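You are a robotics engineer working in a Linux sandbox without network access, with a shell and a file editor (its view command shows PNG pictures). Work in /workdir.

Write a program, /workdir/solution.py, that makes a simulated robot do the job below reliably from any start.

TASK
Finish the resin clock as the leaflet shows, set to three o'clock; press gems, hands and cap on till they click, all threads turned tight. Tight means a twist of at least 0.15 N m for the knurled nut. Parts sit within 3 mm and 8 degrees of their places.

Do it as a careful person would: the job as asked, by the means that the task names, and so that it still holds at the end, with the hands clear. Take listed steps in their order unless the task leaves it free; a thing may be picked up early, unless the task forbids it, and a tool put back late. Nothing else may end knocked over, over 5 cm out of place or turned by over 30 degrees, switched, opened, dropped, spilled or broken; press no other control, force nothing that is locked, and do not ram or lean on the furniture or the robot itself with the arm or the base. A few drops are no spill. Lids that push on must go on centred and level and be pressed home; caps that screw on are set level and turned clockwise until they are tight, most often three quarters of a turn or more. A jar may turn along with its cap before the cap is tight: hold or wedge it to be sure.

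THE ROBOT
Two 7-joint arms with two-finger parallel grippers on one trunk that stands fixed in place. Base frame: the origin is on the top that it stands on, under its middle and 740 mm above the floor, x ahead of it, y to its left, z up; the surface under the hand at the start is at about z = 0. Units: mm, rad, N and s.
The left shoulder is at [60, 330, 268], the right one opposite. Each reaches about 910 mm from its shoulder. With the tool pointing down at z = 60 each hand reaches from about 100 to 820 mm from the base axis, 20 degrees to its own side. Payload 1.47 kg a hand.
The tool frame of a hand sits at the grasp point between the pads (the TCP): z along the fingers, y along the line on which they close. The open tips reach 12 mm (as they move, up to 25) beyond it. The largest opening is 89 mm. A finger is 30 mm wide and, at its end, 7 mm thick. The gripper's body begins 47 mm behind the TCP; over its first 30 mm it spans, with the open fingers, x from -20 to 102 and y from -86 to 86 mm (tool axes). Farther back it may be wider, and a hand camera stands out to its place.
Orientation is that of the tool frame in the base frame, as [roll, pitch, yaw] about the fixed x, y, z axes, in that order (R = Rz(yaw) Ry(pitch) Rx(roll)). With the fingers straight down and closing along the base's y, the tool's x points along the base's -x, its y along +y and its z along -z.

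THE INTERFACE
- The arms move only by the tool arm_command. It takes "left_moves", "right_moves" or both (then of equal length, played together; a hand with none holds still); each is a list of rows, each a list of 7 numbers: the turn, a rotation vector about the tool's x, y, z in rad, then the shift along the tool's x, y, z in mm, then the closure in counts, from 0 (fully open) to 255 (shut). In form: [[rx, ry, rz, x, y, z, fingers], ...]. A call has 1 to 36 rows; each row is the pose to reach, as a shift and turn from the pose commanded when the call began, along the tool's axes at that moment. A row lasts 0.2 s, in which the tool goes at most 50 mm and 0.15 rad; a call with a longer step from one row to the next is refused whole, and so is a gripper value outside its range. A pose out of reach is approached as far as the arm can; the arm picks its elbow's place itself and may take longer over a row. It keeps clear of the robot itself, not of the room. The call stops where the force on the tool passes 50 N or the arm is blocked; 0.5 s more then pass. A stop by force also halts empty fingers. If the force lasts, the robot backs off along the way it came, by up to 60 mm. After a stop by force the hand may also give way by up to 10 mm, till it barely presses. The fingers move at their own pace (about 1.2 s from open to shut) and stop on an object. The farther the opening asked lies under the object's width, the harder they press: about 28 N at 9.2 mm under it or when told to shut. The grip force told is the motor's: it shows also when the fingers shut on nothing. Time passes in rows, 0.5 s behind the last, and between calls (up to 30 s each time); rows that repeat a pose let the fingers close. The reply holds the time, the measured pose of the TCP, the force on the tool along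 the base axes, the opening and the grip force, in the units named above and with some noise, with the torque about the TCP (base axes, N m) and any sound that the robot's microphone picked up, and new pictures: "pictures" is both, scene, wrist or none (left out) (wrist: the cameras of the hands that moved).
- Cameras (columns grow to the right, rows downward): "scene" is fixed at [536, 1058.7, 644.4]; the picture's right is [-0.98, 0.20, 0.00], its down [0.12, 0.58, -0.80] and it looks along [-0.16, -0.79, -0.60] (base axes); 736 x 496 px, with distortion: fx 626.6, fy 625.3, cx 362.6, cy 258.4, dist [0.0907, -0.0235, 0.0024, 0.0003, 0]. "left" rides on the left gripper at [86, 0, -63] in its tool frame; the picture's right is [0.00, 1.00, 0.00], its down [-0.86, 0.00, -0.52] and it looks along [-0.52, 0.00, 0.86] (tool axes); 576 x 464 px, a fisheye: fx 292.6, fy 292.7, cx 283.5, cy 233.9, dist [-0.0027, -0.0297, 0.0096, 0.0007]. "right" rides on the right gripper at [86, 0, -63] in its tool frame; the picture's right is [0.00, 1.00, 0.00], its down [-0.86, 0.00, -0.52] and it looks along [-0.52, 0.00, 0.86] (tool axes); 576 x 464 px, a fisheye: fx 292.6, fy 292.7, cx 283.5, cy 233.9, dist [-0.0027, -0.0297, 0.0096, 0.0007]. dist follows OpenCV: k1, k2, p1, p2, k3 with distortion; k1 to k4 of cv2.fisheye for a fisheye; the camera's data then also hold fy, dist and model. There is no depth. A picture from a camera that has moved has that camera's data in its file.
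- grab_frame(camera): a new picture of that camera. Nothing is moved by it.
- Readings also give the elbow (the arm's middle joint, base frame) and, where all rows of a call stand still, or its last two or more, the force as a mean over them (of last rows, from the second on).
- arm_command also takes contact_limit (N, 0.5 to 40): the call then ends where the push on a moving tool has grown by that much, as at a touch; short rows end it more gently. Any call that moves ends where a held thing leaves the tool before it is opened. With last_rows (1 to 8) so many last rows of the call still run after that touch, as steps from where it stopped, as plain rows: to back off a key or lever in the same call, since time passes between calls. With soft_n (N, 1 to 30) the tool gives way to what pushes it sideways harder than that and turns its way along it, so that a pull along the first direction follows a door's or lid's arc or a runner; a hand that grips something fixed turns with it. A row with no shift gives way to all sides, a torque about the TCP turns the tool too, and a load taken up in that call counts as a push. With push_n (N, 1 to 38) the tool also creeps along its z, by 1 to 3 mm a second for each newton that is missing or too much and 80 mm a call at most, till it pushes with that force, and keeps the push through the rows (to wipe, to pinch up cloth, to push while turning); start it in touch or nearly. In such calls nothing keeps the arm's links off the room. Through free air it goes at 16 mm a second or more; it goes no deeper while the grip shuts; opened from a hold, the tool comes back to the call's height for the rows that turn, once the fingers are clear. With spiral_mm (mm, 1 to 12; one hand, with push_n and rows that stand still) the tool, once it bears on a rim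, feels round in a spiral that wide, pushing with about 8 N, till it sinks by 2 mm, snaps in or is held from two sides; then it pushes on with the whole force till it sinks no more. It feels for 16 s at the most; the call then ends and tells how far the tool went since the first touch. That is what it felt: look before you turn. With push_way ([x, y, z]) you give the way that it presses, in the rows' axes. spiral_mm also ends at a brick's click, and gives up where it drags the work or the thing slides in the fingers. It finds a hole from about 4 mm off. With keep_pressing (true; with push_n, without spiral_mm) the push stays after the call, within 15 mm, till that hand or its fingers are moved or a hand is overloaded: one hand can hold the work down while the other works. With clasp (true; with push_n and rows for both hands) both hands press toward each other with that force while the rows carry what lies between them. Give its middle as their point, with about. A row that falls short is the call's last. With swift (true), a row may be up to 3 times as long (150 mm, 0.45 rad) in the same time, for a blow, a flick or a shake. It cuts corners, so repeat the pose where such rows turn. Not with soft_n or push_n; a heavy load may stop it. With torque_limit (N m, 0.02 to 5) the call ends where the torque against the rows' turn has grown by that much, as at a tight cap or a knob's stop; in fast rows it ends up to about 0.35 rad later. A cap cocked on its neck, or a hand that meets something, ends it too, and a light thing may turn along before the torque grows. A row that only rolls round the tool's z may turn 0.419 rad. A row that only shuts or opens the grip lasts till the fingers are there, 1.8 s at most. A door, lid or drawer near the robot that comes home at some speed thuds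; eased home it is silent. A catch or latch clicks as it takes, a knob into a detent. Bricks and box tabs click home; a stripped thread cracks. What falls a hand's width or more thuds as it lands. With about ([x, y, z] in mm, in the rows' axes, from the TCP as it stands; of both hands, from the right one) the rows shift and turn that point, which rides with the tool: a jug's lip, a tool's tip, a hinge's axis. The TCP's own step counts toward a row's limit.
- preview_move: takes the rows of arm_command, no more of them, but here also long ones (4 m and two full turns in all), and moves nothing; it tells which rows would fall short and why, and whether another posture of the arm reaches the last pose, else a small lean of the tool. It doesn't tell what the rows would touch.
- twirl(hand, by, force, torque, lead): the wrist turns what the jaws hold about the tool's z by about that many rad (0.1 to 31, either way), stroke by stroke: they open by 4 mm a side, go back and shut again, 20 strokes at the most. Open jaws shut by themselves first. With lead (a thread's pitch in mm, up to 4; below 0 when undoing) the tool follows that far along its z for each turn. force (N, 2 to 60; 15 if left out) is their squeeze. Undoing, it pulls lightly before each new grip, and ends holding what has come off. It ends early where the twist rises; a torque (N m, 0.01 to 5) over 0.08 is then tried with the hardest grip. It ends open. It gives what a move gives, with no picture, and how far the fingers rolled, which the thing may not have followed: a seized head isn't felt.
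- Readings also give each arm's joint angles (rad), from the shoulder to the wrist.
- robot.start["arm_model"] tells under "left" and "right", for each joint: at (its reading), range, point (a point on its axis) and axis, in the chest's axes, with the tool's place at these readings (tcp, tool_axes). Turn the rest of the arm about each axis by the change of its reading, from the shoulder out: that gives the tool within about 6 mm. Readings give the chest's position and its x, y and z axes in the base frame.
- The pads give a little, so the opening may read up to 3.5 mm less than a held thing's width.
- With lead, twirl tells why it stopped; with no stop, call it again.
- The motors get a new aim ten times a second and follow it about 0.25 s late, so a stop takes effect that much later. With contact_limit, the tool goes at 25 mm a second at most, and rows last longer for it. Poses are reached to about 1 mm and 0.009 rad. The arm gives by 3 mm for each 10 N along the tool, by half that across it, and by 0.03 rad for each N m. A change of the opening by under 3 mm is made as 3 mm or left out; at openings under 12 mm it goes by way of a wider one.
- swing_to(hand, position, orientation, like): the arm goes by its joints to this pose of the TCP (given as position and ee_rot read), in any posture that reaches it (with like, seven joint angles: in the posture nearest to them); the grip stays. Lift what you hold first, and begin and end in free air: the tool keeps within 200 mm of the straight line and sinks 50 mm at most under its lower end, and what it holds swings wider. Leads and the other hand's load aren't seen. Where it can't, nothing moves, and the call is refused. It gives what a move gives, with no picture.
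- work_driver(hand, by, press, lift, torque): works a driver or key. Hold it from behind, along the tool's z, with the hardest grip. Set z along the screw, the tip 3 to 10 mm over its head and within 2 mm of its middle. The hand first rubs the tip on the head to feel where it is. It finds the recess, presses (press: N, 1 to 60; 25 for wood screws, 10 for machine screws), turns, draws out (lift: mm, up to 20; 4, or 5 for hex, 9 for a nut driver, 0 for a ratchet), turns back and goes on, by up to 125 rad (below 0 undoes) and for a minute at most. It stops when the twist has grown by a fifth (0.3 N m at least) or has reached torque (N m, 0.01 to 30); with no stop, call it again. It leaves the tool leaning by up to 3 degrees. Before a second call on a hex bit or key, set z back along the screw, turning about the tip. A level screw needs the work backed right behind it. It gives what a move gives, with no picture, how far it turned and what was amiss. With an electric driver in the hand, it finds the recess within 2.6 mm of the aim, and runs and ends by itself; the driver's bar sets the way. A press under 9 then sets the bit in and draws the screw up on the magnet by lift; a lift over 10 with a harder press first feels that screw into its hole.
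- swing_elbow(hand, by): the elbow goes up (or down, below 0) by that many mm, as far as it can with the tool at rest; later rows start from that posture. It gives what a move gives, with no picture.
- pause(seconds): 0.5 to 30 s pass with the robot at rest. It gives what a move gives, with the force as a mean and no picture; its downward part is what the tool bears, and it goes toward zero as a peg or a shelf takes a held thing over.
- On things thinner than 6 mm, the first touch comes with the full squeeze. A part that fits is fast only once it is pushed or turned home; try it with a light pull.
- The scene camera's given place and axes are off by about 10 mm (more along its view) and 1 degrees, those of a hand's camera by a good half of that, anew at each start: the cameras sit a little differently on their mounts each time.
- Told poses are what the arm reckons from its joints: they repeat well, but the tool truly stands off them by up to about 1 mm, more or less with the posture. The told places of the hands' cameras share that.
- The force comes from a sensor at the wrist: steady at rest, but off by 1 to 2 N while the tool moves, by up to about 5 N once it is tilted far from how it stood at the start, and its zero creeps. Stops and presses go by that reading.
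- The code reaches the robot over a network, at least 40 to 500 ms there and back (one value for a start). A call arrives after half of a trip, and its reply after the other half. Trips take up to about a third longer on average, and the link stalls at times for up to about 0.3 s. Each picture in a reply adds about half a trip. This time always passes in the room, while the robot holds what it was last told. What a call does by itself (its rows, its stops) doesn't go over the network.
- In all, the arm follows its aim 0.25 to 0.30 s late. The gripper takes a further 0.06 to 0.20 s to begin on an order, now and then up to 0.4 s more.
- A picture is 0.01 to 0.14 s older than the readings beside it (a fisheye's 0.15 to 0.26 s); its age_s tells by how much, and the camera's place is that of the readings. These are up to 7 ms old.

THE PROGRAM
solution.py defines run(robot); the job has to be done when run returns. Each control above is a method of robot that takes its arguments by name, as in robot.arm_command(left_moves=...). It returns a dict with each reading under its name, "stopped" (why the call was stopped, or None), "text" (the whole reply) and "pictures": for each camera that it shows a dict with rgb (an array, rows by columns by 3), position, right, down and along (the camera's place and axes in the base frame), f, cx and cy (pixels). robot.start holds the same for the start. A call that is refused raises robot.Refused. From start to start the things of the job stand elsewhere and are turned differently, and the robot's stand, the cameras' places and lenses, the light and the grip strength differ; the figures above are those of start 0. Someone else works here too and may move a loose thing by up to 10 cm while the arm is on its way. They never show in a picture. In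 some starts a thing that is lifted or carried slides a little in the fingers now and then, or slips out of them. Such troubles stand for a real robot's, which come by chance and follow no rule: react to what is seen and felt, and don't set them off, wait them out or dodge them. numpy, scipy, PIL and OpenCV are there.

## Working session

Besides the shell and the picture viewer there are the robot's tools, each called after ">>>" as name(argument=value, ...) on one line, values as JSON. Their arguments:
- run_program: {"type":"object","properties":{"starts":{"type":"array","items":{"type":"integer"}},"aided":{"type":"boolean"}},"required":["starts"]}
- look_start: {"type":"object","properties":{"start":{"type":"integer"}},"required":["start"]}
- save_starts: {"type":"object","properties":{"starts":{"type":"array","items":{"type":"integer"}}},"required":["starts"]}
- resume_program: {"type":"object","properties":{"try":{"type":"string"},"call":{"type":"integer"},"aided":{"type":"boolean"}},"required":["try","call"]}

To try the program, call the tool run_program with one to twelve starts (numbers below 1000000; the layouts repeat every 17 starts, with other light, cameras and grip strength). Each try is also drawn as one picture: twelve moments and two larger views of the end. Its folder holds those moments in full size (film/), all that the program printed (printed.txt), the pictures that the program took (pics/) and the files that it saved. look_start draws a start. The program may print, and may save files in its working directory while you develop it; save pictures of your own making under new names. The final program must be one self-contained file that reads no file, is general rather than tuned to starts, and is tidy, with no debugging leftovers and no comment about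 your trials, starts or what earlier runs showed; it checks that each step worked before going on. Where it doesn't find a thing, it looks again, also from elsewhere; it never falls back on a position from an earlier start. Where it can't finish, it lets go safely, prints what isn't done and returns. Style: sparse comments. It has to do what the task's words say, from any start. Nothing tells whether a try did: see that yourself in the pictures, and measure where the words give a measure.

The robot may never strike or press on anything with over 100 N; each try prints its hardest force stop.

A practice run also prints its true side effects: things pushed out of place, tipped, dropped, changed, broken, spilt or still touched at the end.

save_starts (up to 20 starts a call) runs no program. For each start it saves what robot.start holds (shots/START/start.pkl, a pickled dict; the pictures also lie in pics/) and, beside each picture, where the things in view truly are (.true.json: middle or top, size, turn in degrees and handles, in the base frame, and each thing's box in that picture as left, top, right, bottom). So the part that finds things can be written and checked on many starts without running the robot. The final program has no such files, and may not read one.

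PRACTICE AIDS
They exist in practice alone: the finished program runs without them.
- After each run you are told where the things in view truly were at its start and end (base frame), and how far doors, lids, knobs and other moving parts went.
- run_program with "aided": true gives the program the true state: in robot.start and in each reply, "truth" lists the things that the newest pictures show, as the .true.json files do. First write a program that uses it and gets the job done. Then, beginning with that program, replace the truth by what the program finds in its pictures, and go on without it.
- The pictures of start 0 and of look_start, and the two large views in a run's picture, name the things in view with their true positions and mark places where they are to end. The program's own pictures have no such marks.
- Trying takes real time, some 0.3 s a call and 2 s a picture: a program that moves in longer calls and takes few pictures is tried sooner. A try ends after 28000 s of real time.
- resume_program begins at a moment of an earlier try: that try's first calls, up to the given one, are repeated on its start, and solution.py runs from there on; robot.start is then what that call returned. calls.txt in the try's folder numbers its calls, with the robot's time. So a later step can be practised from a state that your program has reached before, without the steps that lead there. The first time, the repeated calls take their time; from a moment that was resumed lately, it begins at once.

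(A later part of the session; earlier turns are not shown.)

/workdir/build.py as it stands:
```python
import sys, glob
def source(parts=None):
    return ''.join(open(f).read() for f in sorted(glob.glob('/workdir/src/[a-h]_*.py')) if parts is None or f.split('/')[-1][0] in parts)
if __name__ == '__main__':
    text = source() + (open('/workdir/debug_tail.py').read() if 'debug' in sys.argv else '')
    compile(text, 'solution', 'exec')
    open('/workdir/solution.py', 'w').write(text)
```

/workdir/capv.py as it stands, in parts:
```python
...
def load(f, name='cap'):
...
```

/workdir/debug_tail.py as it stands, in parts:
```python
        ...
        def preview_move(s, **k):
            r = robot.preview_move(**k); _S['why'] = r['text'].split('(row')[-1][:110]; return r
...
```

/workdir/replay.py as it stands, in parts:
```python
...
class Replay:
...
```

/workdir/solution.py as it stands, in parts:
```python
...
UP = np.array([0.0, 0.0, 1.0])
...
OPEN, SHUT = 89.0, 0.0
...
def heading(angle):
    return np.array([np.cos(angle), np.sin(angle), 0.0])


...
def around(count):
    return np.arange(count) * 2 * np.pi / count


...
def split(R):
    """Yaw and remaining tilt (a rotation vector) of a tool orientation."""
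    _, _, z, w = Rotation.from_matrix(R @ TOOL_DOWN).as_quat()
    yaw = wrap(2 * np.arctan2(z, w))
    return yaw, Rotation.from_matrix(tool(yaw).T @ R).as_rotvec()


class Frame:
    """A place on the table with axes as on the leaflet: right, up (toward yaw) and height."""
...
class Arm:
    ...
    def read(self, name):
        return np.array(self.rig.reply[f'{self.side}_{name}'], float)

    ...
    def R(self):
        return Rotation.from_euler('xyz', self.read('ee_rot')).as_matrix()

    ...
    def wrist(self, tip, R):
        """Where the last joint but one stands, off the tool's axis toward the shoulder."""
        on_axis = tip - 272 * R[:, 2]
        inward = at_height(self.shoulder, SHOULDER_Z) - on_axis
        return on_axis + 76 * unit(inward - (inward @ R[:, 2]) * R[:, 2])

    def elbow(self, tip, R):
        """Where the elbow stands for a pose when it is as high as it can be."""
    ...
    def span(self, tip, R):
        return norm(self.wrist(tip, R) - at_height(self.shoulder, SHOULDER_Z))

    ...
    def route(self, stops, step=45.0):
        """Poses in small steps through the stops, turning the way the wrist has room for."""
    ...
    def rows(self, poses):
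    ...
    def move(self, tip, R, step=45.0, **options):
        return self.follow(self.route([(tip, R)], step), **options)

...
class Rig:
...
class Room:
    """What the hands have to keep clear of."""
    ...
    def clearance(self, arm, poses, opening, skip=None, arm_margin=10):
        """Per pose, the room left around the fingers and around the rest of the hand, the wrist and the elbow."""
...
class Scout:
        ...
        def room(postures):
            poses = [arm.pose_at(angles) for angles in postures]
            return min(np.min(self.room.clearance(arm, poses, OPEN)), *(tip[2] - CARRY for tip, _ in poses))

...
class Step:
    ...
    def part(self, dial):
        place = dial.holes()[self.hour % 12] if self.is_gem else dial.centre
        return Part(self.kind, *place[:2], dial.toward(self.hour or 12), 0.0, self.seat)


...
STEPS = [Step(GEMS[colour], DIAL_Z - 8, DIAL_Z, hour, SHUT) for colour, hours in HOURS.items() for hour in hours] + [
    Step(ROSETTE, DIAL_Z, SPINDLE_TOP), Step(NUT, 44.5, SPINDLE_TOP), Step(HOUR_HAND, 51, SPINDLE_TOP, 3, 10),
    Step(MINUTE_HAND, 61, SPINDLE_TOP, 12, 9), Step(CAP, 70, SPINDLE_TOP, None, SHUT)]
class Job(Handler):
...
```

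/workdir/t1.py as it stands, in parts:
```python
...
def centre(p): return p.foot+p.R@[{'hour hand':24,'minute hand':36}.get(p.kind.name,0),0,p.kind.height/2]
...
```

>>> run_program(starts=[1212,1213,1214,1215,1216,1228,1245,1217,1218,1220,1224,1226])

```text
start 1212: the program ran to its end; ended at 1951 s after 986 calls; force stops 0; side effects: none; picture: runs/069_start1212/film.png
truly, at the start (base frame, mm): pink rosette middle [352.0, -555.0, 4.0], turned -79.0 degrees; red gem middle [137.0, -26.0, 11.0], turned 105.0 degrees; red gem middle [504.0, -80.0, 11.0], turned 36.0 degrees; black gem middle [457.0, 13.0, 11.0], turned 177.0 degrees; orange gem middle [239.0, 249.0, 11.0], turned 64.0 degrees; orange gem middle [175.0, -122.0, 11.0], turned -150.0 degrees; black gem middle [404.0, 204.0, 12.0], turned -112.0 degrees; green gem middle [113.0, -108.0, 11.0], turned 3.0 degrees; green gem middle [162.0, 43.0, 11.0], turned 43.0 degrees; black gem middle [469.0, 141.0, 11.0], turned -150.0 degrees; purple gem middle [304.0, 250.0, 11.0], turned -83.0 degrees; purple gem middle [480.0, 59.0, 11.0], turned 45.0 degrees; black gem middle [508.0, -126.0, 11.0], turned -164.0 degrees; knurled nut middle [231.0, -464.0, 5.0], turned 152.0 degrees; hour hand middle [468.0, -497.0, 5.0], turned 76.0 degrees; minute hand middle [334.0, -475.0, 5.0], turned 118.0 degrees
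truly, at the end (base frame, mm): pink rosette middle [360.0, -170.0, 36.0], turned 89.0 degrees; red gem middle [441.0, -220.0, 35.0], turned -91.0 degrees; red gem middle [405.0, -254.0, 35.0], turned 76.0 degrees; black gem middle [362.0, -75.0, 35.0], turned 88.0 degrees; orange gem middle [277.0, -215.0, 35.0], turned -88.0 degrees; orange gem middle [310.0, -251.0, 35.0], turned 43.0 degrees; black gem middle [265.0, -168.0, 35.0], turned -115.0 degrees; green gem middle [315.0, -87.0, 35.0], turned -133.0 degrees; green gem middle [279.0, -120.0, 35.0], turned 147.0 degrees; black gem middle [358.0, -265.0, 35.0], turned -152.0 degrees; purple gem middle [443.0, -125.0, 35.0], turned 127.0 degrees; purple gem middle [410.0, -89.0, 35.0], turned -106.0 degrees; black gem middle [455.0, -173.0, 35.0], turned 44.0 degrees; knurled nut middle [360.0, -170.0, 44.0], turned 2.0 degrees; hour hand middle [360.0, -194.0, 56.0], turned -90.0 degrees; minute hand middle [396.0, -170.0, 65.0], turned -89.0 degrees

start 1213: the program ran to its end; ended at 2000 s after 1030 calls; force stops 0; side effects: none; picture: runs/069_start1213/film.png
truly, at the start (base frame, mm): pink rosette middle [454.0, -386.0, 4.0], turned -63.0 degrees; red gem middle [165.0, 38.0, 11.0], turned 106.0 degrees; red gem middle [461.0, 153.0, 11.0], turned 39.0 degrees; black gem middle [204.0, 1.0, 11.0], turned 100.0 degrees; orange gem middle [204.0, 134.0, 11.0], turned -24.0 degrees; orange gem middle [199.0, -64.0, 11.0], turned -126.0 degrees; black gem middle [391.0, 253.0, 11.0], turned -78.0 degrees; green gem middle [162.0, -128.0, 11.0], turned -64.0 degrees; green gem middle [506.0, 102.0, 11.0], turned 122.0 degrees; black gem middle [442.0, 15.0, 11.0], turned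 168.0 degrees; purple gem middle [458.0, 81.0, 9.0], turned -86.0 degrees; purple gem middle [574.0, 184.0, 11.0], turned -75.0 degrees; black gem middle [155.0, -19.0, 11.0], turned -166.0 degrees; knurled nut middle [163.0, -230.0, 5.0], turned -78.0 degrees; hour hand middle [348.0, -435.0, 5.0], turned 166.0 degrees; minute hand middle [260.0, -393.0, 5.0], turned 134.0 degrees
truly, at the end (base frame, mm): pink rosette middle [360.0, -170.0, 36.0], turned 89.0 degrees; red gem middle [408.0, -252.0, 35.0], turned -179.0 degrees; red gem middle [443.0, -217.0, 35.0], turned -126.0 degrees; black gem middle [361.0, -75.0, 35.0], turned -9.0 degrees; orange gem middle [278.0, -217.0, 35.0], turned -174.0 degrees; orange gem middle [313.0, -252.0, 35.0], turned 69.0 degrees; black gem middle [266.0, -170.0, 35.0], turned 27.0 degrees; green gem middle [279.0, -122.0, 35.0], turned 161.0 degrees; green gem middle [313.0, -87.0, 35.0], turned 106.0 degrees; black gem middle [456.0, -170.0, 35.0], turned 3.0 degrees; purple gem middle [443.0, -122.0, 35.0], turned 49.0 degrees; purple gem middle [408.0, -87.0, 35.0], turned -120.0 degrees; black gem middle [361.0, -265.0, 35.0], turned -91.0 degrees; knurled nut middle [361.0, -170.0, 44.0], turned -94.0 degrees; hour hand middle [360.0, -194.0, 56.0], turned -91.0 degrees; minute hand middle [397.0, -168.0, 65.0], turned -87.0 degrees

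start 1214: the program ran to its end; ended at 1614 s after 888 calls; force stops 0; side effects: none; picture: runs/069_start1214/film.png
truly, at the start (base frame, mm): pink rosette middle [318.0, 366.0, 4.0], turned -157.0 degrees; red gem middle [360.0, 343.0, 11.0], turned -5.0 degrees; red gem middle [681.0, 268.0, 11.0], turned 131.0 degrees; black gem middle [388.0, 393.0, 11.0], turned 69.0 degrees; orange gem middle [603.0, 471.0, 17.0], turned 87.0 degrees; orange gem middle [731.0, 282.0, 11.0], turned 127.0 degrees; black gem middle [629.0, 262.0, 11.0], turned 64.0 degrees; green gem middle [331.0, 461.0, 11.0], turned 110.0 degrees; green gem middle [574.0, 244.0, 11.0], turned -80.0 degrees; black gem middle [763.0, 401.0, 11.0], turned 134.0 degrees; purple gem middle [693.0, 347.0, 11.0], turned -16.0 degrees; purple gem middle [591.0, 149.0, 11.0], turned -161.0 degrees; black gem middle [773.0, 343.0, 11.0], turned -90.0 degrees; knurled nut middle [192.0, -61.0, 5.0], turned 129.0 degrees; hour hand middle [291.0, 57.0, 5.0], turned -71.0 degrees; minute hand middle [112.0, 166.0, 5.0], turned 163.0 degrees
truly, at the end (base frame, mm): pink rosette middle [417.0, 192.0, 36.0], turned 88.0 degrees; red gem middle [440.0, 99.0, 35.0], turned 9.0 degrees; red gem middle [390.0, 100.0, 35.0], turned -126.0 degrees; black gem middle [483.0, 122.0, 35.0], turned 157.0 degrees; orange gem middle [326.0, 218.0, 35.0], turned 144.0 degrees; orange gem middle [325.0, 169.0, 35.0], turned -130.0 degrees; black gem middle [348.0, 126.0, 35.0], turned 168.0 degrees; green gem middle [444.0, 282.0, 35.0], turned -147.0 degrees; green gem middle [395.0, 283.0, 35.0], turned 53.0 degrees; black gem middle [352.0, 260.0, 35.0], turned 118.0 degrees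; purple gem middle [510.0, 213.0, 35.0], turned 101.0 degrees; purple gem middle [508.0, 164.0, 35.0], turned 16.0 degrees; black gem middle [486.0, 256.0, 35.0], turned 29.0 degrees; knurled nut middle [417.0, 191.0, 44.0], turned -90.0 degrees; hour hand middle [400.0, 174.0, 56.0], turned -135.0 degrees; minute hand middle [443.0, 166.0, 65.0], turned -133.0 degrees

start 1215: the program ran to its end; ended at 1822 s after 1003 calls; force stops 0; side effects: none; picture: runs/069_start1215/film.png
truly, at the start (base frame, mm): pink rosette middle [428.0, -443.0, 4.0], turned -27.0 degrees; red gem middle [124.0, 120.0, 11.0], turned -12.0 degrees; red gem middle [224.0, -280.0, 11.0], turned -160.0 degrees; black gem middle [315.0, 52.0, 11.0], turned -173.0 degrees; orange gem middle [361.0, 13.0, 11.0], turned -20.0 degrees; orange gem middle [334.0, -17.0, 11.0], turned 96.0 degrees; black gem middle [142.0, -193.0, 11.0], turned 135.0 degrees; green gem middle [319.0, -334.0, 11.0], turned -111.0 degrees; green gem middle [245.0, -147.0, 11.0], turned -131.0 degrees; black gem middle [173.0, -224.0, 11.0], turned -167.0 degrees; purple gem middle [137.0, -86.0, 11.0], turned 33.0 degrees; purple gem middle [186.0, -168.0, 11.0], turned -39.0 degrees; black gem middle [263.0, 113.0, 11.0], turned -108.0 degrees; knurled nut middle [569.0, -270.0, 5.0], turned 41.0 degrees; hour hand middle [587.0, -532.0, 5.0], turned -143.0 degrees; minute hand middle [625.0, -350.0, 5.0], turned 161.0 degrees
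truly, at the end (base frame, mm): pink rosette middle [410.0, -184.0, 36.0], turned 133.0 degrees; red gem middle [503.0, -162.0, 35.0], turned 167.0 degrees; red gem middle [501.0, -211.0, 35.0], turned -102.0 degrees; black gem middle [345.0, -115.0, 35.0], turned -47.0 degrees; orange gem middle [432.0, -276.0, 35.0], turned 173.0 degrees; orange gem middle [383.0, -275.0, 35.0], turned 149.0 degrees; black gem middle [479.0, -118.0, 35.0], turned 63.0 degrees; green gem middle [319.0, -157.0, 35.0], turned 55.0 degrees; green gem middle [318.0, -206.0, 35.0], turned -88.0 degrees; black gem middle [476.0, -253.0, 35.0], turned 166.0 degrees; purple gem middle [437.0, -93.0, 35.0], turned -119.0 degrees; purple gem middle [388.0, -91.0, 35.0], turned -56.0 degrees; black gem middle [341.0, -249.0, 35.0], turned 85.0 degrees; knurled nut middle [410.0, -184.0, 44.0], turned -162.0 degrees; hour hand middle [428.0, -200.0, 56.0], turned -44.0 degrees; minute hand middle [436.0, -158.0, 65.0], turned -45.0 degrees

start 1216: the program ran to its end; ended at 2379 s after 1306 calls; force stops 0; side effects: none; picture: runs/069_start1216/film.png
truly, at the start (base frame, mm): pink rosette middle [541.0, -586.0, 4.0], turned -74.0 degrees; red gem middle [67.0, 76.0, 11.0], turned 45.0 degrees; red gem middle [297.0, 28.0, 11.0], turned 40.0 degrees; black gem middle [351.0, 5.0, 11.0], turned -42.0 degrees; orange gem middle [189.0, -271.0, 11.0], turned 35.0 degrees; orange gem middle [203.0, 101.0, 11.0], turned -45.0 degrees; black gem middle [168.0, -194.0, 11.0], turned 121.0 degrees; green gem middle [405.0, -43.0, 11.0], turned 170.0 degrees; green gem middle [264.0, 133.0, 11.0], turned -64.0 degrees; black gem middle [112.0, -135.0, 11.0],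 turned -139.0 degrees; purple gem middle [164.0, -301.0, 11.0], turned -179.0 degrees; purple gem middle [269.0, -121.0, 11.0], turned -79.0 degrees; black gem middle [335.0, -37.0, 11.0], turned 145.0 degrees; knurled nut middle [577.0, -443.0, 5.0], turned 134.0 degrees; hour hand middle [302.0, -539.0, 5.0], turned 76.0 degrees; minute hand middle [566.0, -317.0, 5.0], turned 109.0 degrees
truly, at the end (base frame, mm): pink rosette middle [375.0, -218.0, 36.0], turned 90.0 degrees; red gem middle [467.0, -243.0, 35.0], turned 45.0 degrees; red gem middle [467.0, -194.0, 35.0], turned -140.0 degrees; black gem middle [443.0, -152.0, 35.0], turned 167.0 degrees; orange gem middle [399.0, -310.0, 35.0], turned -7.0 degrees; orange gem middle [350.0, -310.0, 35.0], turned 135.0 degrees; black gem middle [308.0, -285.0, 35.0], turned 165.0 degrees; green gem middle [283.0, -193.0, 35.0], turned -40.0 degrees; green gem middle [283.0, -242.0, 35.0], turned 160.0 degrees; black gem middle [308.0, -151.0, 35.0], turned -170.0 degrees; purple gem middle [400.0, -127.0, 35.0], turned 145.0 degrees; purple gem middle [351.0, -126.0, 35.0], turned -4.0 degrees; black gem middle [442.0, -286.0, 35.0], turned -140.0 degrees; knurled nut middle [375.0, -218.0, 44.0], turned -60.0 degrees; hour hand middle [393.0, -235.0, 56.0], turned -43.0 degrees; minute hand middle [402.0, -194.0, 65.0], turned -47.0 degrees

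start 1228: the program ran to its end; ended at 2183 s after 1027 calls; force stops 0; side effects: none; picture: runs/069_start1228/film.png
truly, at the start (base frame, mm): pink rosette middle [557.0, -257.0, 4.0], turned 118.0 degrees; red gem middle [84.0, -31.0, 11.0], turned -152.0 degrees; red gem middle [257.0, 90.0, 11.0], turned -46.0 degrees; black gem middle [453.0, 7.0, 11.0], turned -26.0 degrees; orange gem middle [133.0, 160.0, 11.0], turned 79.0 degrees; orange gem middle [299.0, -10.0, 9.0], turned 45.0 degrees; black gem middle [280.0, 126.0, 11.0], turned 99.0 degrees; green gem middle [138.0, -109.0, 11.0], turned -140.0 degrees; green gem middle [95.0, 203.0, 11.0], turned -127.0 degrees; black gem middle [238.0, -258.0, 11.0], turned -140.0 degrees; purple gem middle [59.0, -78.0, 11.0], turned -143.0 degrees; purple gem middle [41.0, 134.0, 11.0], turned 32.0 degrees; black gem middle [336.0, 57.0, 11.0], turned 1.0 degrees; knurled nut middle [549.0, -336.0, 5.0], turned 21.0 degrees; hour hand middle [644.0, -261.0, 5.0], turned 134.0 degrees; minute hand middle [569.0, -161.0, 5.0], turned -45.0 degrees
truly, at the end (base frame, mm): pink rosette middle [375.0, -149.0, 36.0], turned -91.0 degrees; red gem middle [466.0, -175.0, 35.0], turned 100.0 degrees; red gem middle [467.0, -126.0, 35.0], turned 133.0 degrees; black gem middle [444.0, -83.0, 35.0], turned -179.0 degrees; orange gem middle [397.0, -241.0, 35.0], turned 77.0 degrees; orange gem middle [348.0, -239.0, 35.0], turned 60.0 degrees; black gem middle [310.0, -79.0, 35.0], turned -38.0 degrees; green gem middle [282.0, -170.0, 35.0], turned 102.0 degrees; green gem middle [284.0, -121.0, 35.0], turned -8.0 degrees; black gem middle [306.0, -214.0, 35.0], turned 22.0 degrees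; purple gem middle [353.0, -56.0, 35.0], turned -55.0 degrees; purple gem middle [402.0, -57.0, 35.0], turned -154.0 degrees; black gem middle [440.0, -217.0, 35.0], turned -165.0 degrees; knurled nut middle [375.0, -148.0, 44.0], turned -177.0 degrees; hour hand middle [392.0, -165.0, 56.0], turned -46.0 degrees; minute hand middle [401.0, -123.0, 65.0], turned -46.0 degrees

start 1245: the program ran to its end; ended at 1663 s after 1209 calls; force stops 0; side effects: none; picture: runs/069_start1245/film.png
truly, at the start (base frame, mm): pink rosette middle [557.0, -257.0, 4.0], turned 118.0 degrees; red gem middle [84.0, -31.0, 11.0], turned -152.0 degrees; red gem middle [257.0, 90.0, 11.0], turned -46.0 degrees; black gem middle [453.0, 7.0, 11.0], turned -26.0 degrees; orange gem middle [133.0, 160.0, 11.0], turned 79.0 degrees; orange gem middle [299.0, -10.0, 9.0], turned 45.0 degrees; black gem middle [280.0, 126.0, 11.0], turned 99.0 degrees; green gem middle [138.0, -109.0, 11.0], turned -140.0 degrees; green gem middle [95.0, 203.0, 11.0], turned -127.0 degrees; black gem middle [238.0, -258.0, 11.0], turned -140.0 degrees; purple gem middle [59.0, -78.0, 11.0], turned -143.0 degrees; purple gem middle [41.0, 134.0, 11.0], turned 32.0 degrees; black gem middle [336.0, 57.0, 11.0], turned 1.0 degrees; knurled nut middle [549.0, -336.0, 5.0], turned 21.0 degrees; hour hand middle [644.0, -261.0, 5.0], turned 134.0 degrees; minute hand middle [569.0, -161.0, 5.0], turned -45.0 degrees
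truly, at the end (base frame, mm): red gem middle [467.0, -125.0, 35.0], turned 132.0 degrees; red gem middle [467.0, -174.0, 35.0], turned 163.0 degrees; black gem middle [443.0, -82.0, 35.0], turned -177.0 degrees; orange gem middle [349.0, -240.0, 35.0], turned -99.0 degrees; orange gem middle [399.0, -240.0, 35.0], turned 3.0 degrees; black gem middle [309.0, -80.0, 35.0], turned -37.0 degrees; green gem middle [138.0, -109.0, 11.0], turned -140.0 degrees; green gem middle [95.0, 203.0, 11.0], turned -127.0 degrees; black gem middle [441.0, -216.0, 35.0], turned -139.0 degrees; purple gem middle [401.0, -57.0, 35.0], turned -84.0 degrees; purple gem middle [352.0, -56.0, 35.0], turned -103.0 degrees; black gem middle [307.0, -215.0, 35.0], turned -150.0 degrees; gem holder middle [177.0, 21.0, 7.0], turned -45.0 degrees; leaflet middle [542.0, 107.0, 133.0], turned -46.0 degrees; pigment jar middle [163.0, 528.0, 21.0], turned -39.0 degrees; clock face middle [375.0, -148.0, 40.0], turned -46.0 degrees
Stopped: OpenCV(4.12.0) :-1: error: (-5:Bad argument) in function 'split'
> Overload resolution failed:
>  - m is not a numpy array, neither a scalar
>  - Expected Ptr<cv::UMat> for argument 'm'
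. Not done: green gem at 7, green gem at 8, rosette, nut, hour hand at 3, minute hand at 12, cap.

start 1217: the program ran to its end; ended at 2211 s after 1039 calls; force stops 0; side effects: none; picture: runs/069_start1217/film.png
truly, at the start (base frame, mm): pink rosette middle [505.0, -558.0, 4.0], turned -90.0 degrees; red gem middle [315.0, 84.0, 11.0], turned 81.0 degrees; red gem middle [396.0, 62.0, 11.0], turned -19.0 degrees; black gem middle [234.0, 109.0, 11.0], turned -172.0 degrees; orange gem middle [70.0, 106.0, 11.0], turned 92.0 degrees; orange gem middle [354.0, -22.0, 11.0], turned 122.0 degrees; black gem middle [195.0, -66.0, 17.0], turned -29.0 degrees; green gem middle [184.0, -250.0, 11.0], turned 88.0 degrees; green gem middle [262.0, -129.0, 11.0], turned 34.0 degrees; black gem middle [94.0, -170.0, 11.0], turned 134.0 degrees; purple gem middle [310.0, -35.0, 11.0], turned -4.0 degrees; purple gem middle [281.0, 22.0, 11.0], turned -149.0 degrees; black gem middle [267.0, -365.0, 11.0], turned 25.0 degrees; knurled nut middle [608.0, -469.0, 5.0], turned 145.0 degrees; hour hand middle [720.0, -484.0, 5.0], turned 65.0 degrees; minute hand middle [611.0, -312.0, 5.0], turned 74.0 degrees
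truly, at the end (base frame, mm): pink rosette middle [375.0, -219.0, 36.0], turned 44.0 degrees; red gem middle [467.0, -196.0, 35.0], turned -100.0 degrees; red gem middle [467.0, -245.0, 35.0], turned 145.0 degrees; black gem middle [309.0, -151.0, 35.0], turned -53.0 degrees; orange gem middle [349.0, -310.0, 35.0], turned -104.0 degrees; orange gem middle [398.0, -311.0, 35.0], turned 136.0 degrees; black gem middle [307.0, -285.0, 35.0], turned 169.0 degrees; green gem middle [284.0, -193.0, 35.0], turned 95.0 degrees; green gem middle [283.0, -242.0, 35.0], turned 78.0 degrees; black gem middle [441.0, -287.0, 35.0], turned 73.0 degrees; purple gem middle [401.0, -128.0, 35.0], turned 113.0 degrees; purple gem middle [352.0, -127.0, 35.0], turned 59.0 degrees; black gem middle [444.0, -153.0, 35.0], turned 72.0 degrees; knurled nut middle [375.0, -219.0, 44.0], turned -56.0 degrees; hour hand middle [393.0, -236.0, 56.0], turned -43.0 degrees; minute hand middle [401.0, -194.0, 65.0], turned -46.0 degrees

start 1218: the program ran to its end; ended at 1822 s after 875 calls; force stops 0; side effects: none; picture: runs/069_start1218/film.png
truly, at the start (base frame, mm): pink rosette middle [547.0, -402.0, 4.0], turned -93.0 degrees; red gem middle [481.0, 9.0, 11.0], turned -79.0 degrees; red gem middle [338.0, -66.0, 11.0], turned 31.0 degrees; black gem middle [462.0, 134.0, 11.0], turned -33.0 degrees; orange gem middle [85.0, -93.0, 11.0], turned -160.0 degrees; orange gem middle [189.0, 133.0, 11.0], turned -13.0 degrees; black gem middle [181.0, 78.0, 11.0], turned 68.0 degrees; green gem middle [352.0, 194.0, 11.0], turned -174.0 degrees; green gem middle [69.0, -46.0, 11.0], turned -179.0 degrees; black gem middle [443.0, -35.0, 11.0], turned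 -4.0 degrees; purple gem middle [69.0, -139.0, 11.0], turned 126.0 degrees; purple gem middle [405.0, 112.0, 11.0], turned 44.0 degrees; black gem middle [470.0, 207.0, 11.0], turned 95.0 degrees; knurled nut middle [361.0, -549.0, 5.0], turned -69.0 degrees; hour hand middle [300.0, -564.0, 5.0], turned -38.0 degrees; minute hand middle [142.0, -164.0, 5.0], turned 42.0 degrees
truly, at the end (base frame, mm): pink rosette middle [310.0, -221.0, 36.0], turned 92.0 degrees; red gem middle [394.0, -265.0, 35.0], turned 117.0 degrees; red gem middle [360.0, -301.0, 35.0], turned 123.0 degrees; black gem middle [307.0, -125.0, 35.0], turned -166.0 degrees; orange gem middle [265.0, -304.0, 35.0], turned -114.0 degrees; orange gem middle [229.0, -270.0, 35.0], turned 93.0 degrees; black gem middle [405.0, -217.0, 35.0], turned -96.0 degrees; green gem middle [260.0, -139.0, 35.0], turned 53.0 degrees; green gem middle [226.0, -175.0, 35.0], turned -74.0 degrees; black gem middle [313.0, -315.0, 35.0], turned 177.0 degrees; purple gem middle [391.0, -170.0, 35.0], turned -67.0 degrees; purple gem middle [355.0, -136.0, 35.0], turned -105.0 degrees; black gem middle [215.0, -223.0, 35.0], turned 170.0 degrees; knurled nut middle [310.0, -220.0, 44.0], turned 133.0 degrees; hour hand middle [310.0, -244.0, 56.0], turned -90.0 degrees; minute hand middle [346.0, -218.0, 65.0], turned -87.0 degrees

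start 1220: the program ran to its end; ended at 1819 s after 1017 calls; force stops 0; side effects: none; picture: runs/069_start1220/film.png
truly, at the start (base frame, mm): pink rosette middle [165.0, 12.0, 4.0], turned -163.0 degrees; red gem middle [703.0, 314.0, 11.0], turned -98.0 degrees; red gem middle [366.0, 368.0, 11.0], turned 60.0 degrees; black gem middle [253.0, 391.0, 11.0], turned 102.0 degrees; orange gem middle [473.0, 421.0, 11.0], turned -4.0 degrees; orange gem middle [620.0, 277.0, 8.0], turned 115.0 degrees; black gem middle [605.0, 228.0, 11.0], turned -154.0 degrees; green gem middle [653.0, 303.0, 11.0], turned -4.0 degrees; green gem middle [791.0, 398.0, 11.0], turned -17.0 degrees; black gem middle [602.0, 549.0, 11.0], turned 56.0 degrees; purple gem middle [401.0, 409.0, 11.0], turned 66.0 degrees; purple gem middle [368.0, 497.0, 11.0], turned 45.0 degrees; black gem middle [337.0, 400.0, 11.0], turned 179.0 degrees; knurled nut middle [265.0, 99.0, 5.0], turned -116.0 degrees; hour hand middle [37.0, 170.0, 5.0], turned -92.0 degrees; minute hand middle [283.0, 5.0, 5.0], turned 21.0 degrees
truly, at the end (base frame, mm): pink rosette middle [418.0, 191.0, 36.0], turned -136.0 degrees; red gem middle [440.0, 99.0, 35.0], turned -39.0 degrees; red gem middle [391.0, 100.0, 35.0], turned 179.0 degrees; black gem middle [352.0, 260.0, 35.0], turned 55.0 degrees; orange gem middle [325.0, 168.0, 35.0], turned 133.0 degrees; orange gem middle [326.0, 218.0, 35.0], turned 154.0 degrees; black gem middle [486.0, 257.0, 35.0], turned -19.0 degrees; green gem middle [395.0, 283.0, 35.0], turned 115.0 degrees; green gem middle [444.0, 282.0, 35.0], turned -2.0 degrees; black gem middle [349.0, 125.0, 35.0], turned 144.0 degrees; purple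 gem middle [510.0, 214.0, 35.0], turned 172.0 degrees; purple gem middle [509.0, 164.0, 35.0], turned 134.0 degrees; black gem middle [483.0, 122.0, 35.0], turned -93.0 degrees; knurled nut middle [417.0, 191.0, 44.0], turned 64.0 degrees; hour hand middle [400.0, 174.0, 56.0], turned -136.0 degrees; minute hand middle [443.0, 166.0, 65.0], turned -134.0 degrees

start 1224: the program ran to its end; ended at 1852 s after 937 calls; force stops 0; side effects: none; picture: runs/069_start1224/film.png
truly, at the start (base frame, mm): pink rosette middle [119.0, 124.0, 4.0], turned 130.0 degrees; red gem middle [254.0, 310.0, 11.0], turned 5.0 degrees; red gem middle [739.0, 336.0, 11.0], turned 1.0 degrees; black gem middle [750.0, 211.0, 11.0], turned 57.0 degrees; orange gem middle [741.0, 281.0, 11.0], turned -9.0 degrees; orange gem middle [455.0, 501.0, 11.0], turned -150.0 degrees; black gem middle [651.0, 558.0, 11.0], turned -73.0 degrees; green gem middle [479.0, 343.0, 9.0], turned -178.0 degrees; green gem middle [684.0, 194.0, 11.0], turned -11.0 degrees; black gem middle [398.0, 429.0, 11.0], turned 122.0 degrees; purple gem middle [604.0, 160.0, 11.0], turned 66.0 degrees; purple gem middle [626.0, 209.0, 11.0], turned -168.0 degrees; black gem middle [548.0, 110.0, 11.0], turned -149.0 degrees; knurled nut middle [356.0, -21.0, 5.0], turned -36.0 degrees; hour hand middle [199.0, 129.0, 5.0], turned 134.0 degrees; minute hand middle [189.0, -88.0, 5.0], turned -3.0 degrees
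truly, at the end (base frame, mm): pink rosette middle [417.0, 191.0, 36.0], turned 179.0 degrees; red gem middle [390.0, 100.0, 35.0], turned -56.0 degrees; red gem middle [439.0, 99.0, 35.0], turned -104.0 degrees; black gem middle [486.0, 256.0, 35.0], turned -33.0 degrees; orange gem middle [325.0, 169.0, 35.0], turned 96.0 degrees; orange gem middle [326.0, 218.0, 35.0], turned -106.0 degrees; black gem middle [352.0, 260.0, 35.0], turned 30.0 degrees; green gem middle [444.0, 282.0, 35.0], turned 141.0 degrees; green gem middle [395.0, 283.0, 35.0], turned -101.0 degrees; black gem middle [348.0, 126.0, 35.0], turned -148.0 degrees; purple gem middle [508.0, 164.0, 35.0], turned -70.0 degrees; purple gem middle [510.0, 213.0, 35.0], turned -35.0 degrees; black gem middle [483.0, 122.0, 35.0], turned 59.0 degrees; knurled nut middle [417.0, 191.0, 44.0], turned 125.0 degrees; hour hand middle [401.0, 174.0, 56.0], turned -134.0 degrees; minute hand middle [443.0, 166.0, 65.0], turned -134.0 degrees

start 1226: the program ran to its end; ended at 2042 s after 1030 calls; force stops 0; side effects: none; picture: runs/069_start1226/film.png
truly, at the start (base frame, mm): pink rosette middle [118.0, -183.0, 4.0], turned 52.0 degrees; red gem middle [465.0, -105.0, 11.0], turned 35.0 degrees; red gem middle [482.0, -29.0, 11.0], turned 106.0 degrees; black gem middle [504.0, 54.0, 11.0], turned 112.0 degrees; orange gem middle [199.0, -264.0, 11.0], turned -66.0 degrees; orange gem middle [366.0, -126.0, 11.0], turned 134.0 degrees; black gem middle [464.0, -39.0, 11.0], turned -133.0 degrees; green gem middle [534.0, -49.0, 11.0], turned 174.0 degrees; green gem middle [231.0, -33.0, 11.0], turned -83.0 degrees; black gem middle [402.0, 167.0, 11.0], turned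 -146.0 degrees; purple gem middle [197.0, -176.0, 11.0], turned 4.0 degrees; purple gem middle [145.0, -90.0, 11.0], turned -35.0 degrees; black gem middle [179.0, 6.0, 11.0], turned -26.0 degrees; knurled nut middle [173.0, -338.0, 5.0], turned -24.0 degrees; hour hand middle [360.0, -481.0, 5.0], turned -87.0 degrees; minute hand middle [446.0, -572.0, 5.0], turned -93.0 degrees
truly, at the end (base frame, mm): pink rosette middle [361.0, -270.0, 36.0], turned 0.0 degrees; red gem middle [443.0, -318.0, 35.0], turned 155.0 degrees; red gem middle [408.0, -353.0, 35.0], turned -151.0 degrees; black gem middle [266.0, -269.0, 35.0], turned 51.0 degrees; orange gem middle [313.0, -352.0, 35.0], turned -82.0 degrees; orange gem middle [278.0, -317.0, 35.0], turned -136.0 degrees; black gem middle [361.0, -175.0, 35.0], turned -142.0 degrees; green gem middle [279.0, -222.0, 35.0], turned 69.0 degrees; green gem middle [314.0, -187.0, 35.0], turned 127.0 degrees; black gem middle [360.0, -365.0, 35.0], turned 33.0 degrees; purple gem middle [409.0, -188.0, 35.0], turned -26.0 degrees; purple gem middle [443.0, -223.0, 35.0], turned 130.0 degrees; black gem middle [456.0, -271.0, 35.0], turned 49.0 degrees; knurled nut middle [361.0, -270.0, 44.0], turned 34.0 degrees; hour hand middle [361.0, -294.0, 56.0], turned -90.0 degrees; minute hand middle [397.0, -269.0, 65.0], turned -89.0 degrees
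```

```bash
cd /workdir; cmp solution.py solution_v10.py && echo same; awk '$2>1250' runs/069_start1245/calls.txt | awk '{k=$4; if(k==p){n++} else {if(p) printf "%s@%s %s x%d; ", c, t, substr(p,1,7), n; p=k; n=1; c=$1; t=$2}} END{printf "%s@%s %s x%d\n", c,t,p,n}' | fold -w 200 | head -30; python3 - <<'E'
import json,glob,cv2,numpy as np
d='/workdir/runs/069_start1245/pics/'
fs=sorted(glob.glob(d+'*.png'),key=lambda f:int(f.split('/')[-1].split('_')[0]))[-12:]
ims=[]
for f in fs:
    j=json.load(open(f[:-4]+'.json')); print(f.split('/')[-1],j['position'],np.round(j['along'],2),np.round(j['right'],2))
    im=cv2.resize(cv2.imread(f),(384,309)); cv2.putText(im,f.split('/')[-1][:-4],(4,16),0,.5,(0,255,255),1); ims.append(im)
cv2.imwrite('/workdir/v/m.png',np.vstack([np.hstack(ims[i:i+4]) for i in range(0,12,4)]))
E
```

```text
same
663@1250.8 arm_com x1; 664@1251.2 preview x1; 665@1253.1 arm_com x2; 667@1254.7 preview x13; 680@1262.8 arm_com x3; 683@1266.3 preview x9; 692@1272.1 arm_com x2; 694@1274.0 preview x1; 695@1277.3 arm_
com x5; 700@1287.7 preview x15; 715@1294.3 arm_com x1; 716@1295.5 swing_e x1; 717@1296.6 arm_com x1; 718@1297.9 swing_e x1; 719@1298.3 preview x8; 727@1302.2 arm_com x1; 728@1303.3 swing_e x1; 729@130
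4.3 arm_com x1; 730@1305.4 swing_e x1; 731@1305.8 preview x1; 732@1307.0 arm_com x1; 733@1308.1 swing_e x1; 734@1309.2 arm_com x1; 735@1310.4 swing_e x1; 736@1310.8 preview x1; 737@1312.2 arm_com x1; 
738@1313.3 swing_e x1; 739@1313.8 preview x12; 751@1319.5 arm_com x1; 752@1320.7 swing_e x1; 753@1321.7 arm_com x1; 754@1322.8 swing_e x1; 755@1323.2 preview x7; 762@1326.5 arm_com x1; 763@1327.6 swin
g_e x1; 764@1328.7 arm_com x1; 765@1329.8 swing_e x1; 766@1330.1 preview x2; 768@1331.7 arm_com x1; 769@1332.9 swing_e x1; 770@1334.0 arm_com x1; 771@1335.2 swing_e x1; 772@1335.6 preview x9; 781@1339
.4 arm_com x1; 782@1340.6 swing_e x1; 783@1341.7 arm_com x1; 784@1342.8 swing_e x1; 785@1343.2 preview x5; 790@1345.9 arm_com x1; 791@1347.1 swing_e x1; 792@1348.2 arm_com x1; 793@1349.3 swing_e x1; 7
94@1349.9 preview x1; 795@1351.1 arm_com x1; 796@1352.3 swing_e x1; 797@1353.5 arm_com x1; 798@1354.5 swing_e x1; 799@1355.0 preview x5; 804@1357.6 arm_com x1; 805@1358.7 swing_e x1; 806@1359.9 arm_co
m x1; 807@1361.1 swing_e x1; 808@1361.4 preview x3; 811@1363.4 arm_com x1; 812@1364.5 swing_e x1; 813@1365.6 arm_com x1; 814@1366.7 swing_e x1; 815@1367.1 preview x2; 817@1370.9 arm_com x5; 822@1380.6
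 preview x1; 823@1383.2 arm_com x2; 825@1386.9 preview x2; 827@1389.9 arm_com x1; 828@1390.2 preview x1; 829@1391.5 arm_com x1; 830@1392.0 preview x1; 831@1393.2 arm_com x1; 832@1394.4 swing_e x1; 833
@1394.9 preview x7; 840@1400.1 arm_com x2; 842@1401.9 preview x1; 843@1405.9 arm_com x2; 845@1407.4 preview x1; 846@1409.2 arm_com x2; 848@1413.0 preview x2; 850@1416.5 arm_com x3; 853@1423.3 swing_e 
x1; 854@1423.6 preview x5; 859@1428.3 arm_com x5; 864@1438.2 preview x1; 865@1441.5 arm_com x3; 868@1450.4 swing_e x1; 869@1451.6 arm_com x2; 871@1453.8 preview x15; 886@1460.5 arm_com x1; 887@1461.7 
swing_e x1; 888@1462.8 arm_com x1; 889@1463.8 swing_e x1; 890@1464.1 preview x3; 893@1466.0 arm_com x1; 894@1467.1 swing_e x1; 895@1468.3 arm_com x1; 896@1469.4 swing_e x1; 897@1469.8 preview x2; 899@
1471.3 arm_com x1; 900@1472.4 swing_e x1; 901@1473.6 arm_com x1; 902@1474.7 swing_e x2; 904@1476.2 preview x1; 905@1479.4 arm_com x1; 906@1480.5 swing_e x1; 907@1481.0 preview x33; 940@1493.5 arm_com 
x1; 941@1494.9 swing_e x1; 942@1496.0 arm_com x1; 943@1497.2 swing_e x1; 944@1497.6 preview x4; 948@1500.0 arm_com x1; 949@1501.1 swing_e x1; 950@1502.3 arm_com x1; 951@1503.4 swing_e x1; 952@1503.8 p
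review x1; 953@1504.9 arm_com x1; 954@1506.0 swing_e x1; 955@1507.1 arm_com x1; 956@1508.2 swing_e x1; 957@1508.6 preview x1; 958@1509.7 arm_com x1; 959@1510.8 swing_e x1; 960@1511.8 arm_com x1; 961@1
512.9 swing_e x2; 963@1514.4 preview x2; 965@1518.3 arm_com x5; 970@1528.8 preview x2; 972@1531.5 arm_com x2; 974@1533.9 preview x7; 981@1538.3 swing_e x1; 982@1538.9 preview x2; 984@1542.4 arm_com x3
; 987@1549.4 swing_e x1; 988@1549.7 preview x9; 997@1553.7 arm_com x1; 998@1555.1 swing_e x1; 999@1556.2 arm_com x1; 1000@1557.4 swing_e x1; 1001@1557.8 preview x6; 1007@1560.7 arm_com x1; 1008@1561.8
 swing_e x1; 1009@1562.9 arm_com x1; 1010@1564.0 swing_e x1; 1011@1564.3 preview x13; 1024@1569.8 arm_com x1; 1025@1570.9 swing_e x1; 1026@1572.1 arm_com x1; 1027@1573.2 swing_e x1; 1028@1573.5 previe
w x3; 1031@1575.4 arm_com x1; 1032@1576.5 swing_e x1; 1033@1577.6 arm_com x1; 1034@1578.7 swing_e x1; 1035@1579.0 preview x2; 1037@1580.5 arm_com x1; 1038@1581.6 swing_e x1; 1039@1582.7 arm_com x1; 10
40@1583.9 swing_e x1; 1041@1584.3 preview x1; 1042@1586.8 arm_com x1; 1043@1588.0 swing_e x1; 1044@1588.3 preview x94; 1138@1620.0 arm_com x1; 1139@1621.1 swing_e x1; 1140@1622.3 arm_com x1; 1141@1623
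.4 swing_e x1; 1142@1623.8 preview x14; 1156@1629.6 arm_com x1; 1157@1630.7 swing_e x1; 1158@1631.8 arm_com x1; 1159@1632.9 swing_e x1; 1160@1633.2 preview x11; 1171@1637.9 arm_com x1; 1172@1639.0 swi
ng_e x1; 1173@1640.1 arm_com x1; 1174@1641.2 swing_e x1; 1175@1641.5 preview x2; 1177@1642.9 arm_com x1; 1178@1644.0 swing_e x1; 1179@1645.1 arm_com x1; 1180@1646.2 swing_e x1; 1181@1646.6 preview x12
; 1193@1651.8 arm_com x1; 1194@1652.9 swing_e x1; 1195@1654.0 arm_com x1; 1196@1655.2 swing_e x1; 1197@1655.4 preview x2; 1199@1656.8 arm_com x1; 1200@1657.9 swing_e x1; 1201@1659.0 arm_com x1; 1202@1
660.2 swing_e x1; 1203@1660.5 preview x5; 1208@1662.9 arm_command x1
725_right.png [480.7, -24.3, 194.4] [-0.48 -0.2  -0.85] [ 0.38 -0.92 -0.  ]
741_right.png [95.9, 203.7, 180.5] [ 0.    0.01 -1.  ] [1. 0. 0.]
752_right.png [97.5, 202.8, 179.1] [-0.    0.01 -1.  ] [ 0.92  0.38 -0.  ]
758_right.png [211.9, 155.4, 123.2] [-0.69  0.29 -0.67] [-0.38 -0.92 -0.  ]
881_left.png [140.0, -109.6, 179.4] [-0.01 -0.   -1.  ] [-0.  1. -0.]
884_left.png [140.1, -108.5, 179.3] [-0.  0. -1.] [0.39 0.92 0.  ]
906_left.png [140.5, -108.0, 178.8] [-0.01  0.   -1.  ] [ 0.38  0.92 -0.  ]
909_left.png [139.7, -108.5, 180.3] [-0.  0. -1.] [0.38 0.93 0.  ]
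925_right.png [96.0, 201.5, 178.9] [-0.    0.01 -1.  ] [0.92 0.38 0.  ]
932_right.png [220.8, 204.5, 124.4] [-0.75 -0.   -0.67] [ 0. -1. -0.]
1032_left.png [140.0, -108.6, 179.1] [-0.  0. -1.] [0. 1. 0.]
1036_left.png [139.4, -108.8, 179.2] [-0.  0. -1.] [ 0.38  0.92 -0.  ]
```

View /workdir/runs/069_start1245/film.png

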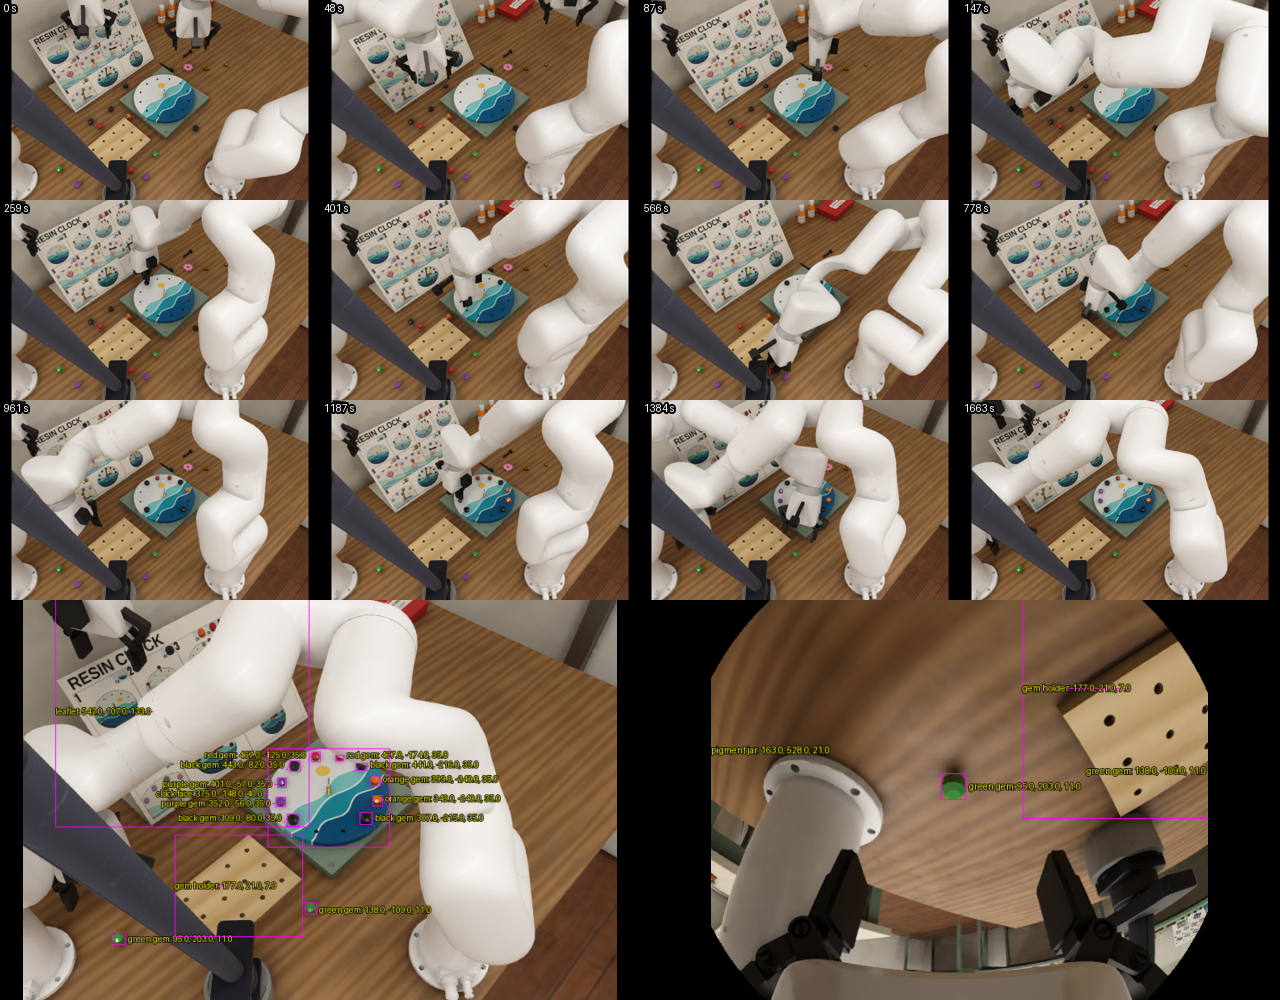

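View /workdir/v/m.png

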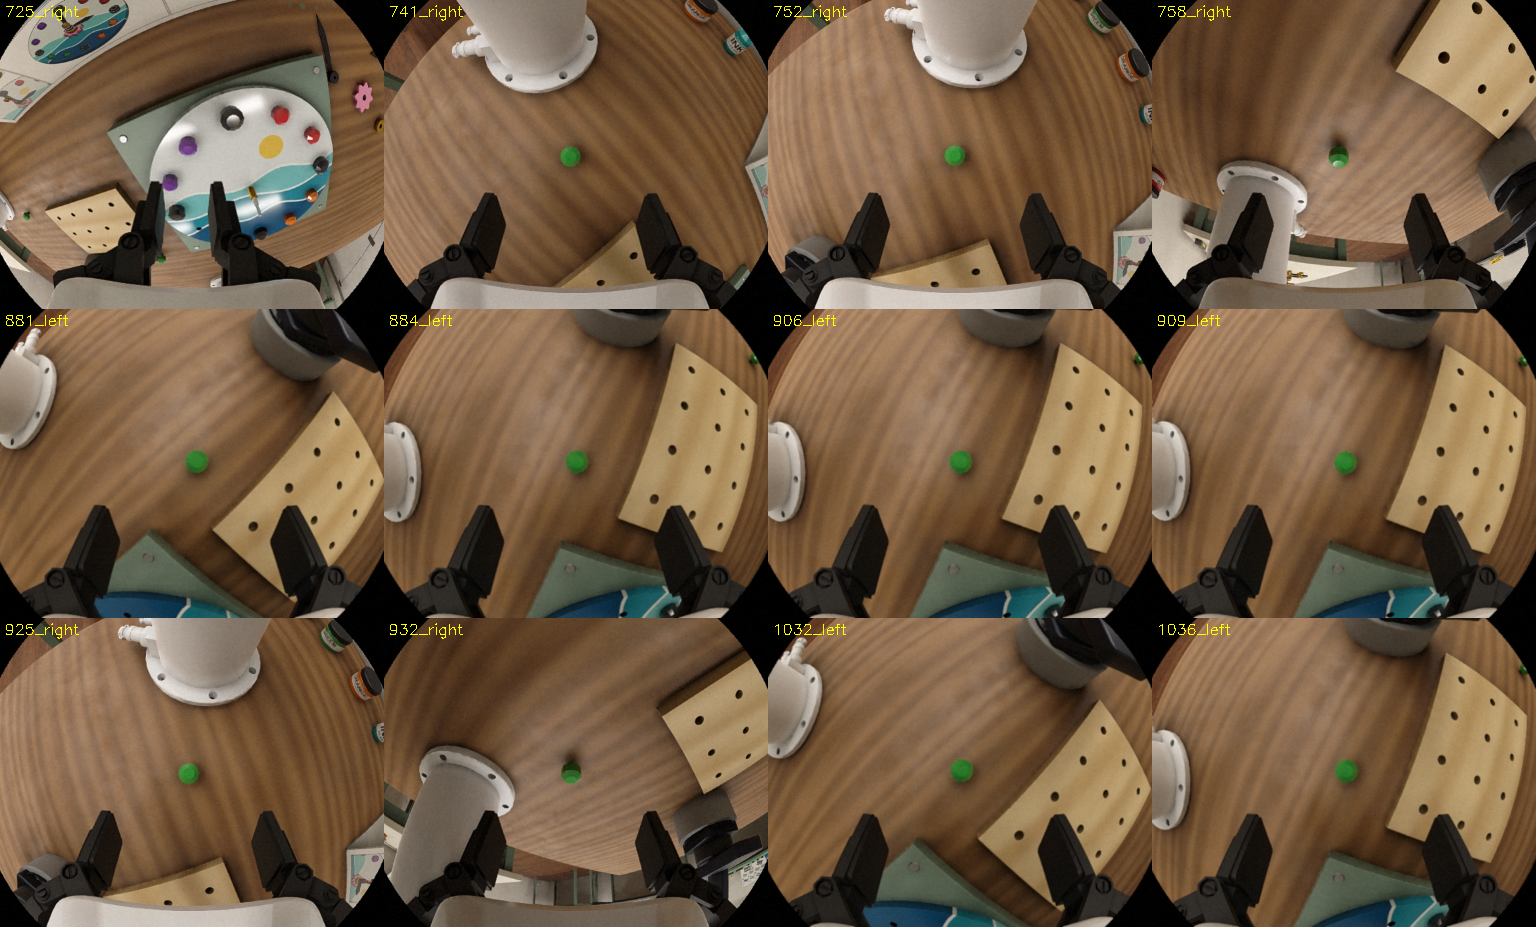

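```bash
cd /workdir; cat > mkstate.py <<'E'
import sys
from replay import *
run,start,done=map(int,sys.argv[1:4]); r=Replay(run,start)
open(f'state{start}.py','w').write(f"""
def _job(robot):
    job = Job(Rig(robot)); cal = { {k:(v[0].tolist(),v[1].tolist(),[float(x) for x in v[2]]) for k,v in r.cal.items()} }
    job.rig.arms.sort(key=lambda a: a.side != '{r.main}'); job.arms = list(job.rig.arms)
    for arm in job.arms:
        m, b, d = cal[arm.side]; arm.mount, arm.balance, job.dials[arm] = np.array(m), np.array(b), Frame(*d)
    job.room = Room(job.rig.arms, job.dials[job.arms[0]])
    job.room.holder = Frame(*{[float(x) for x in (*r.room.holder.centre[:2], r.room.holder.yaw)]}); job.room.leaflet = Frame(*{[float(x) for x in (*r.room.leaflet.centre[:2], r.room.leaflet.yaw)]})
    job.room.mounted = [s.part(job.room.dial) for s in STEPS[:{done}]]
    return job
""")
print(r.main)
E
python3 mkstate.py 69 1245 10
cat > exp_stuck.py <<'E'

def _run(robot):
    job = _job(robot); arm = job.arms[0]
    for a in job.arms:
        print(a.side, a.tip, round(np.degrees(split(a.R)[0])), split(a.R)[1], 'q', a.read('joint angles'), 'elbow', a.read('elbow'), a.elbow(a.tip, a.R), 'wrist', a.wrist(a.tip, a.R), 'span', round(a.span(a.tip, a.R)))
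    print('room', job.room.clearance(arm, [(arm.tip, arm.R)], OPEN))
    def pv(name, d):
        poses = arm.route([(arm.tip + d, arm.R)], 20)
        print(name, robot.preview_move(right_moves=arm.rows(poses))['text'][:170].replace('\n', ' '))
    pv('still', np.zeros(3)); pv('up', 50 * UP); pv('down', -20 * UP); pv('back', -50 * arm.R[:, 2])
    for k, a in enumerate(around(8)):
        pv(f'flat {45 * k}', 50 * heading(a)); pv(f'rise {45 * k}', 35 * heading(a) + 35 * UP)
    t0 = arm.tip
    arm.move(arm.tip + 40 * UP, arm.R); print('after up', arm.tip - t0, [l[:200] for l in job.rig.reply['text'].split('\n') if 'reach' in l or 'stopped' in l])
E
python3 build.py debug; cat state1245.py exp_stuck.py >> solution.py
```

```text
right
```

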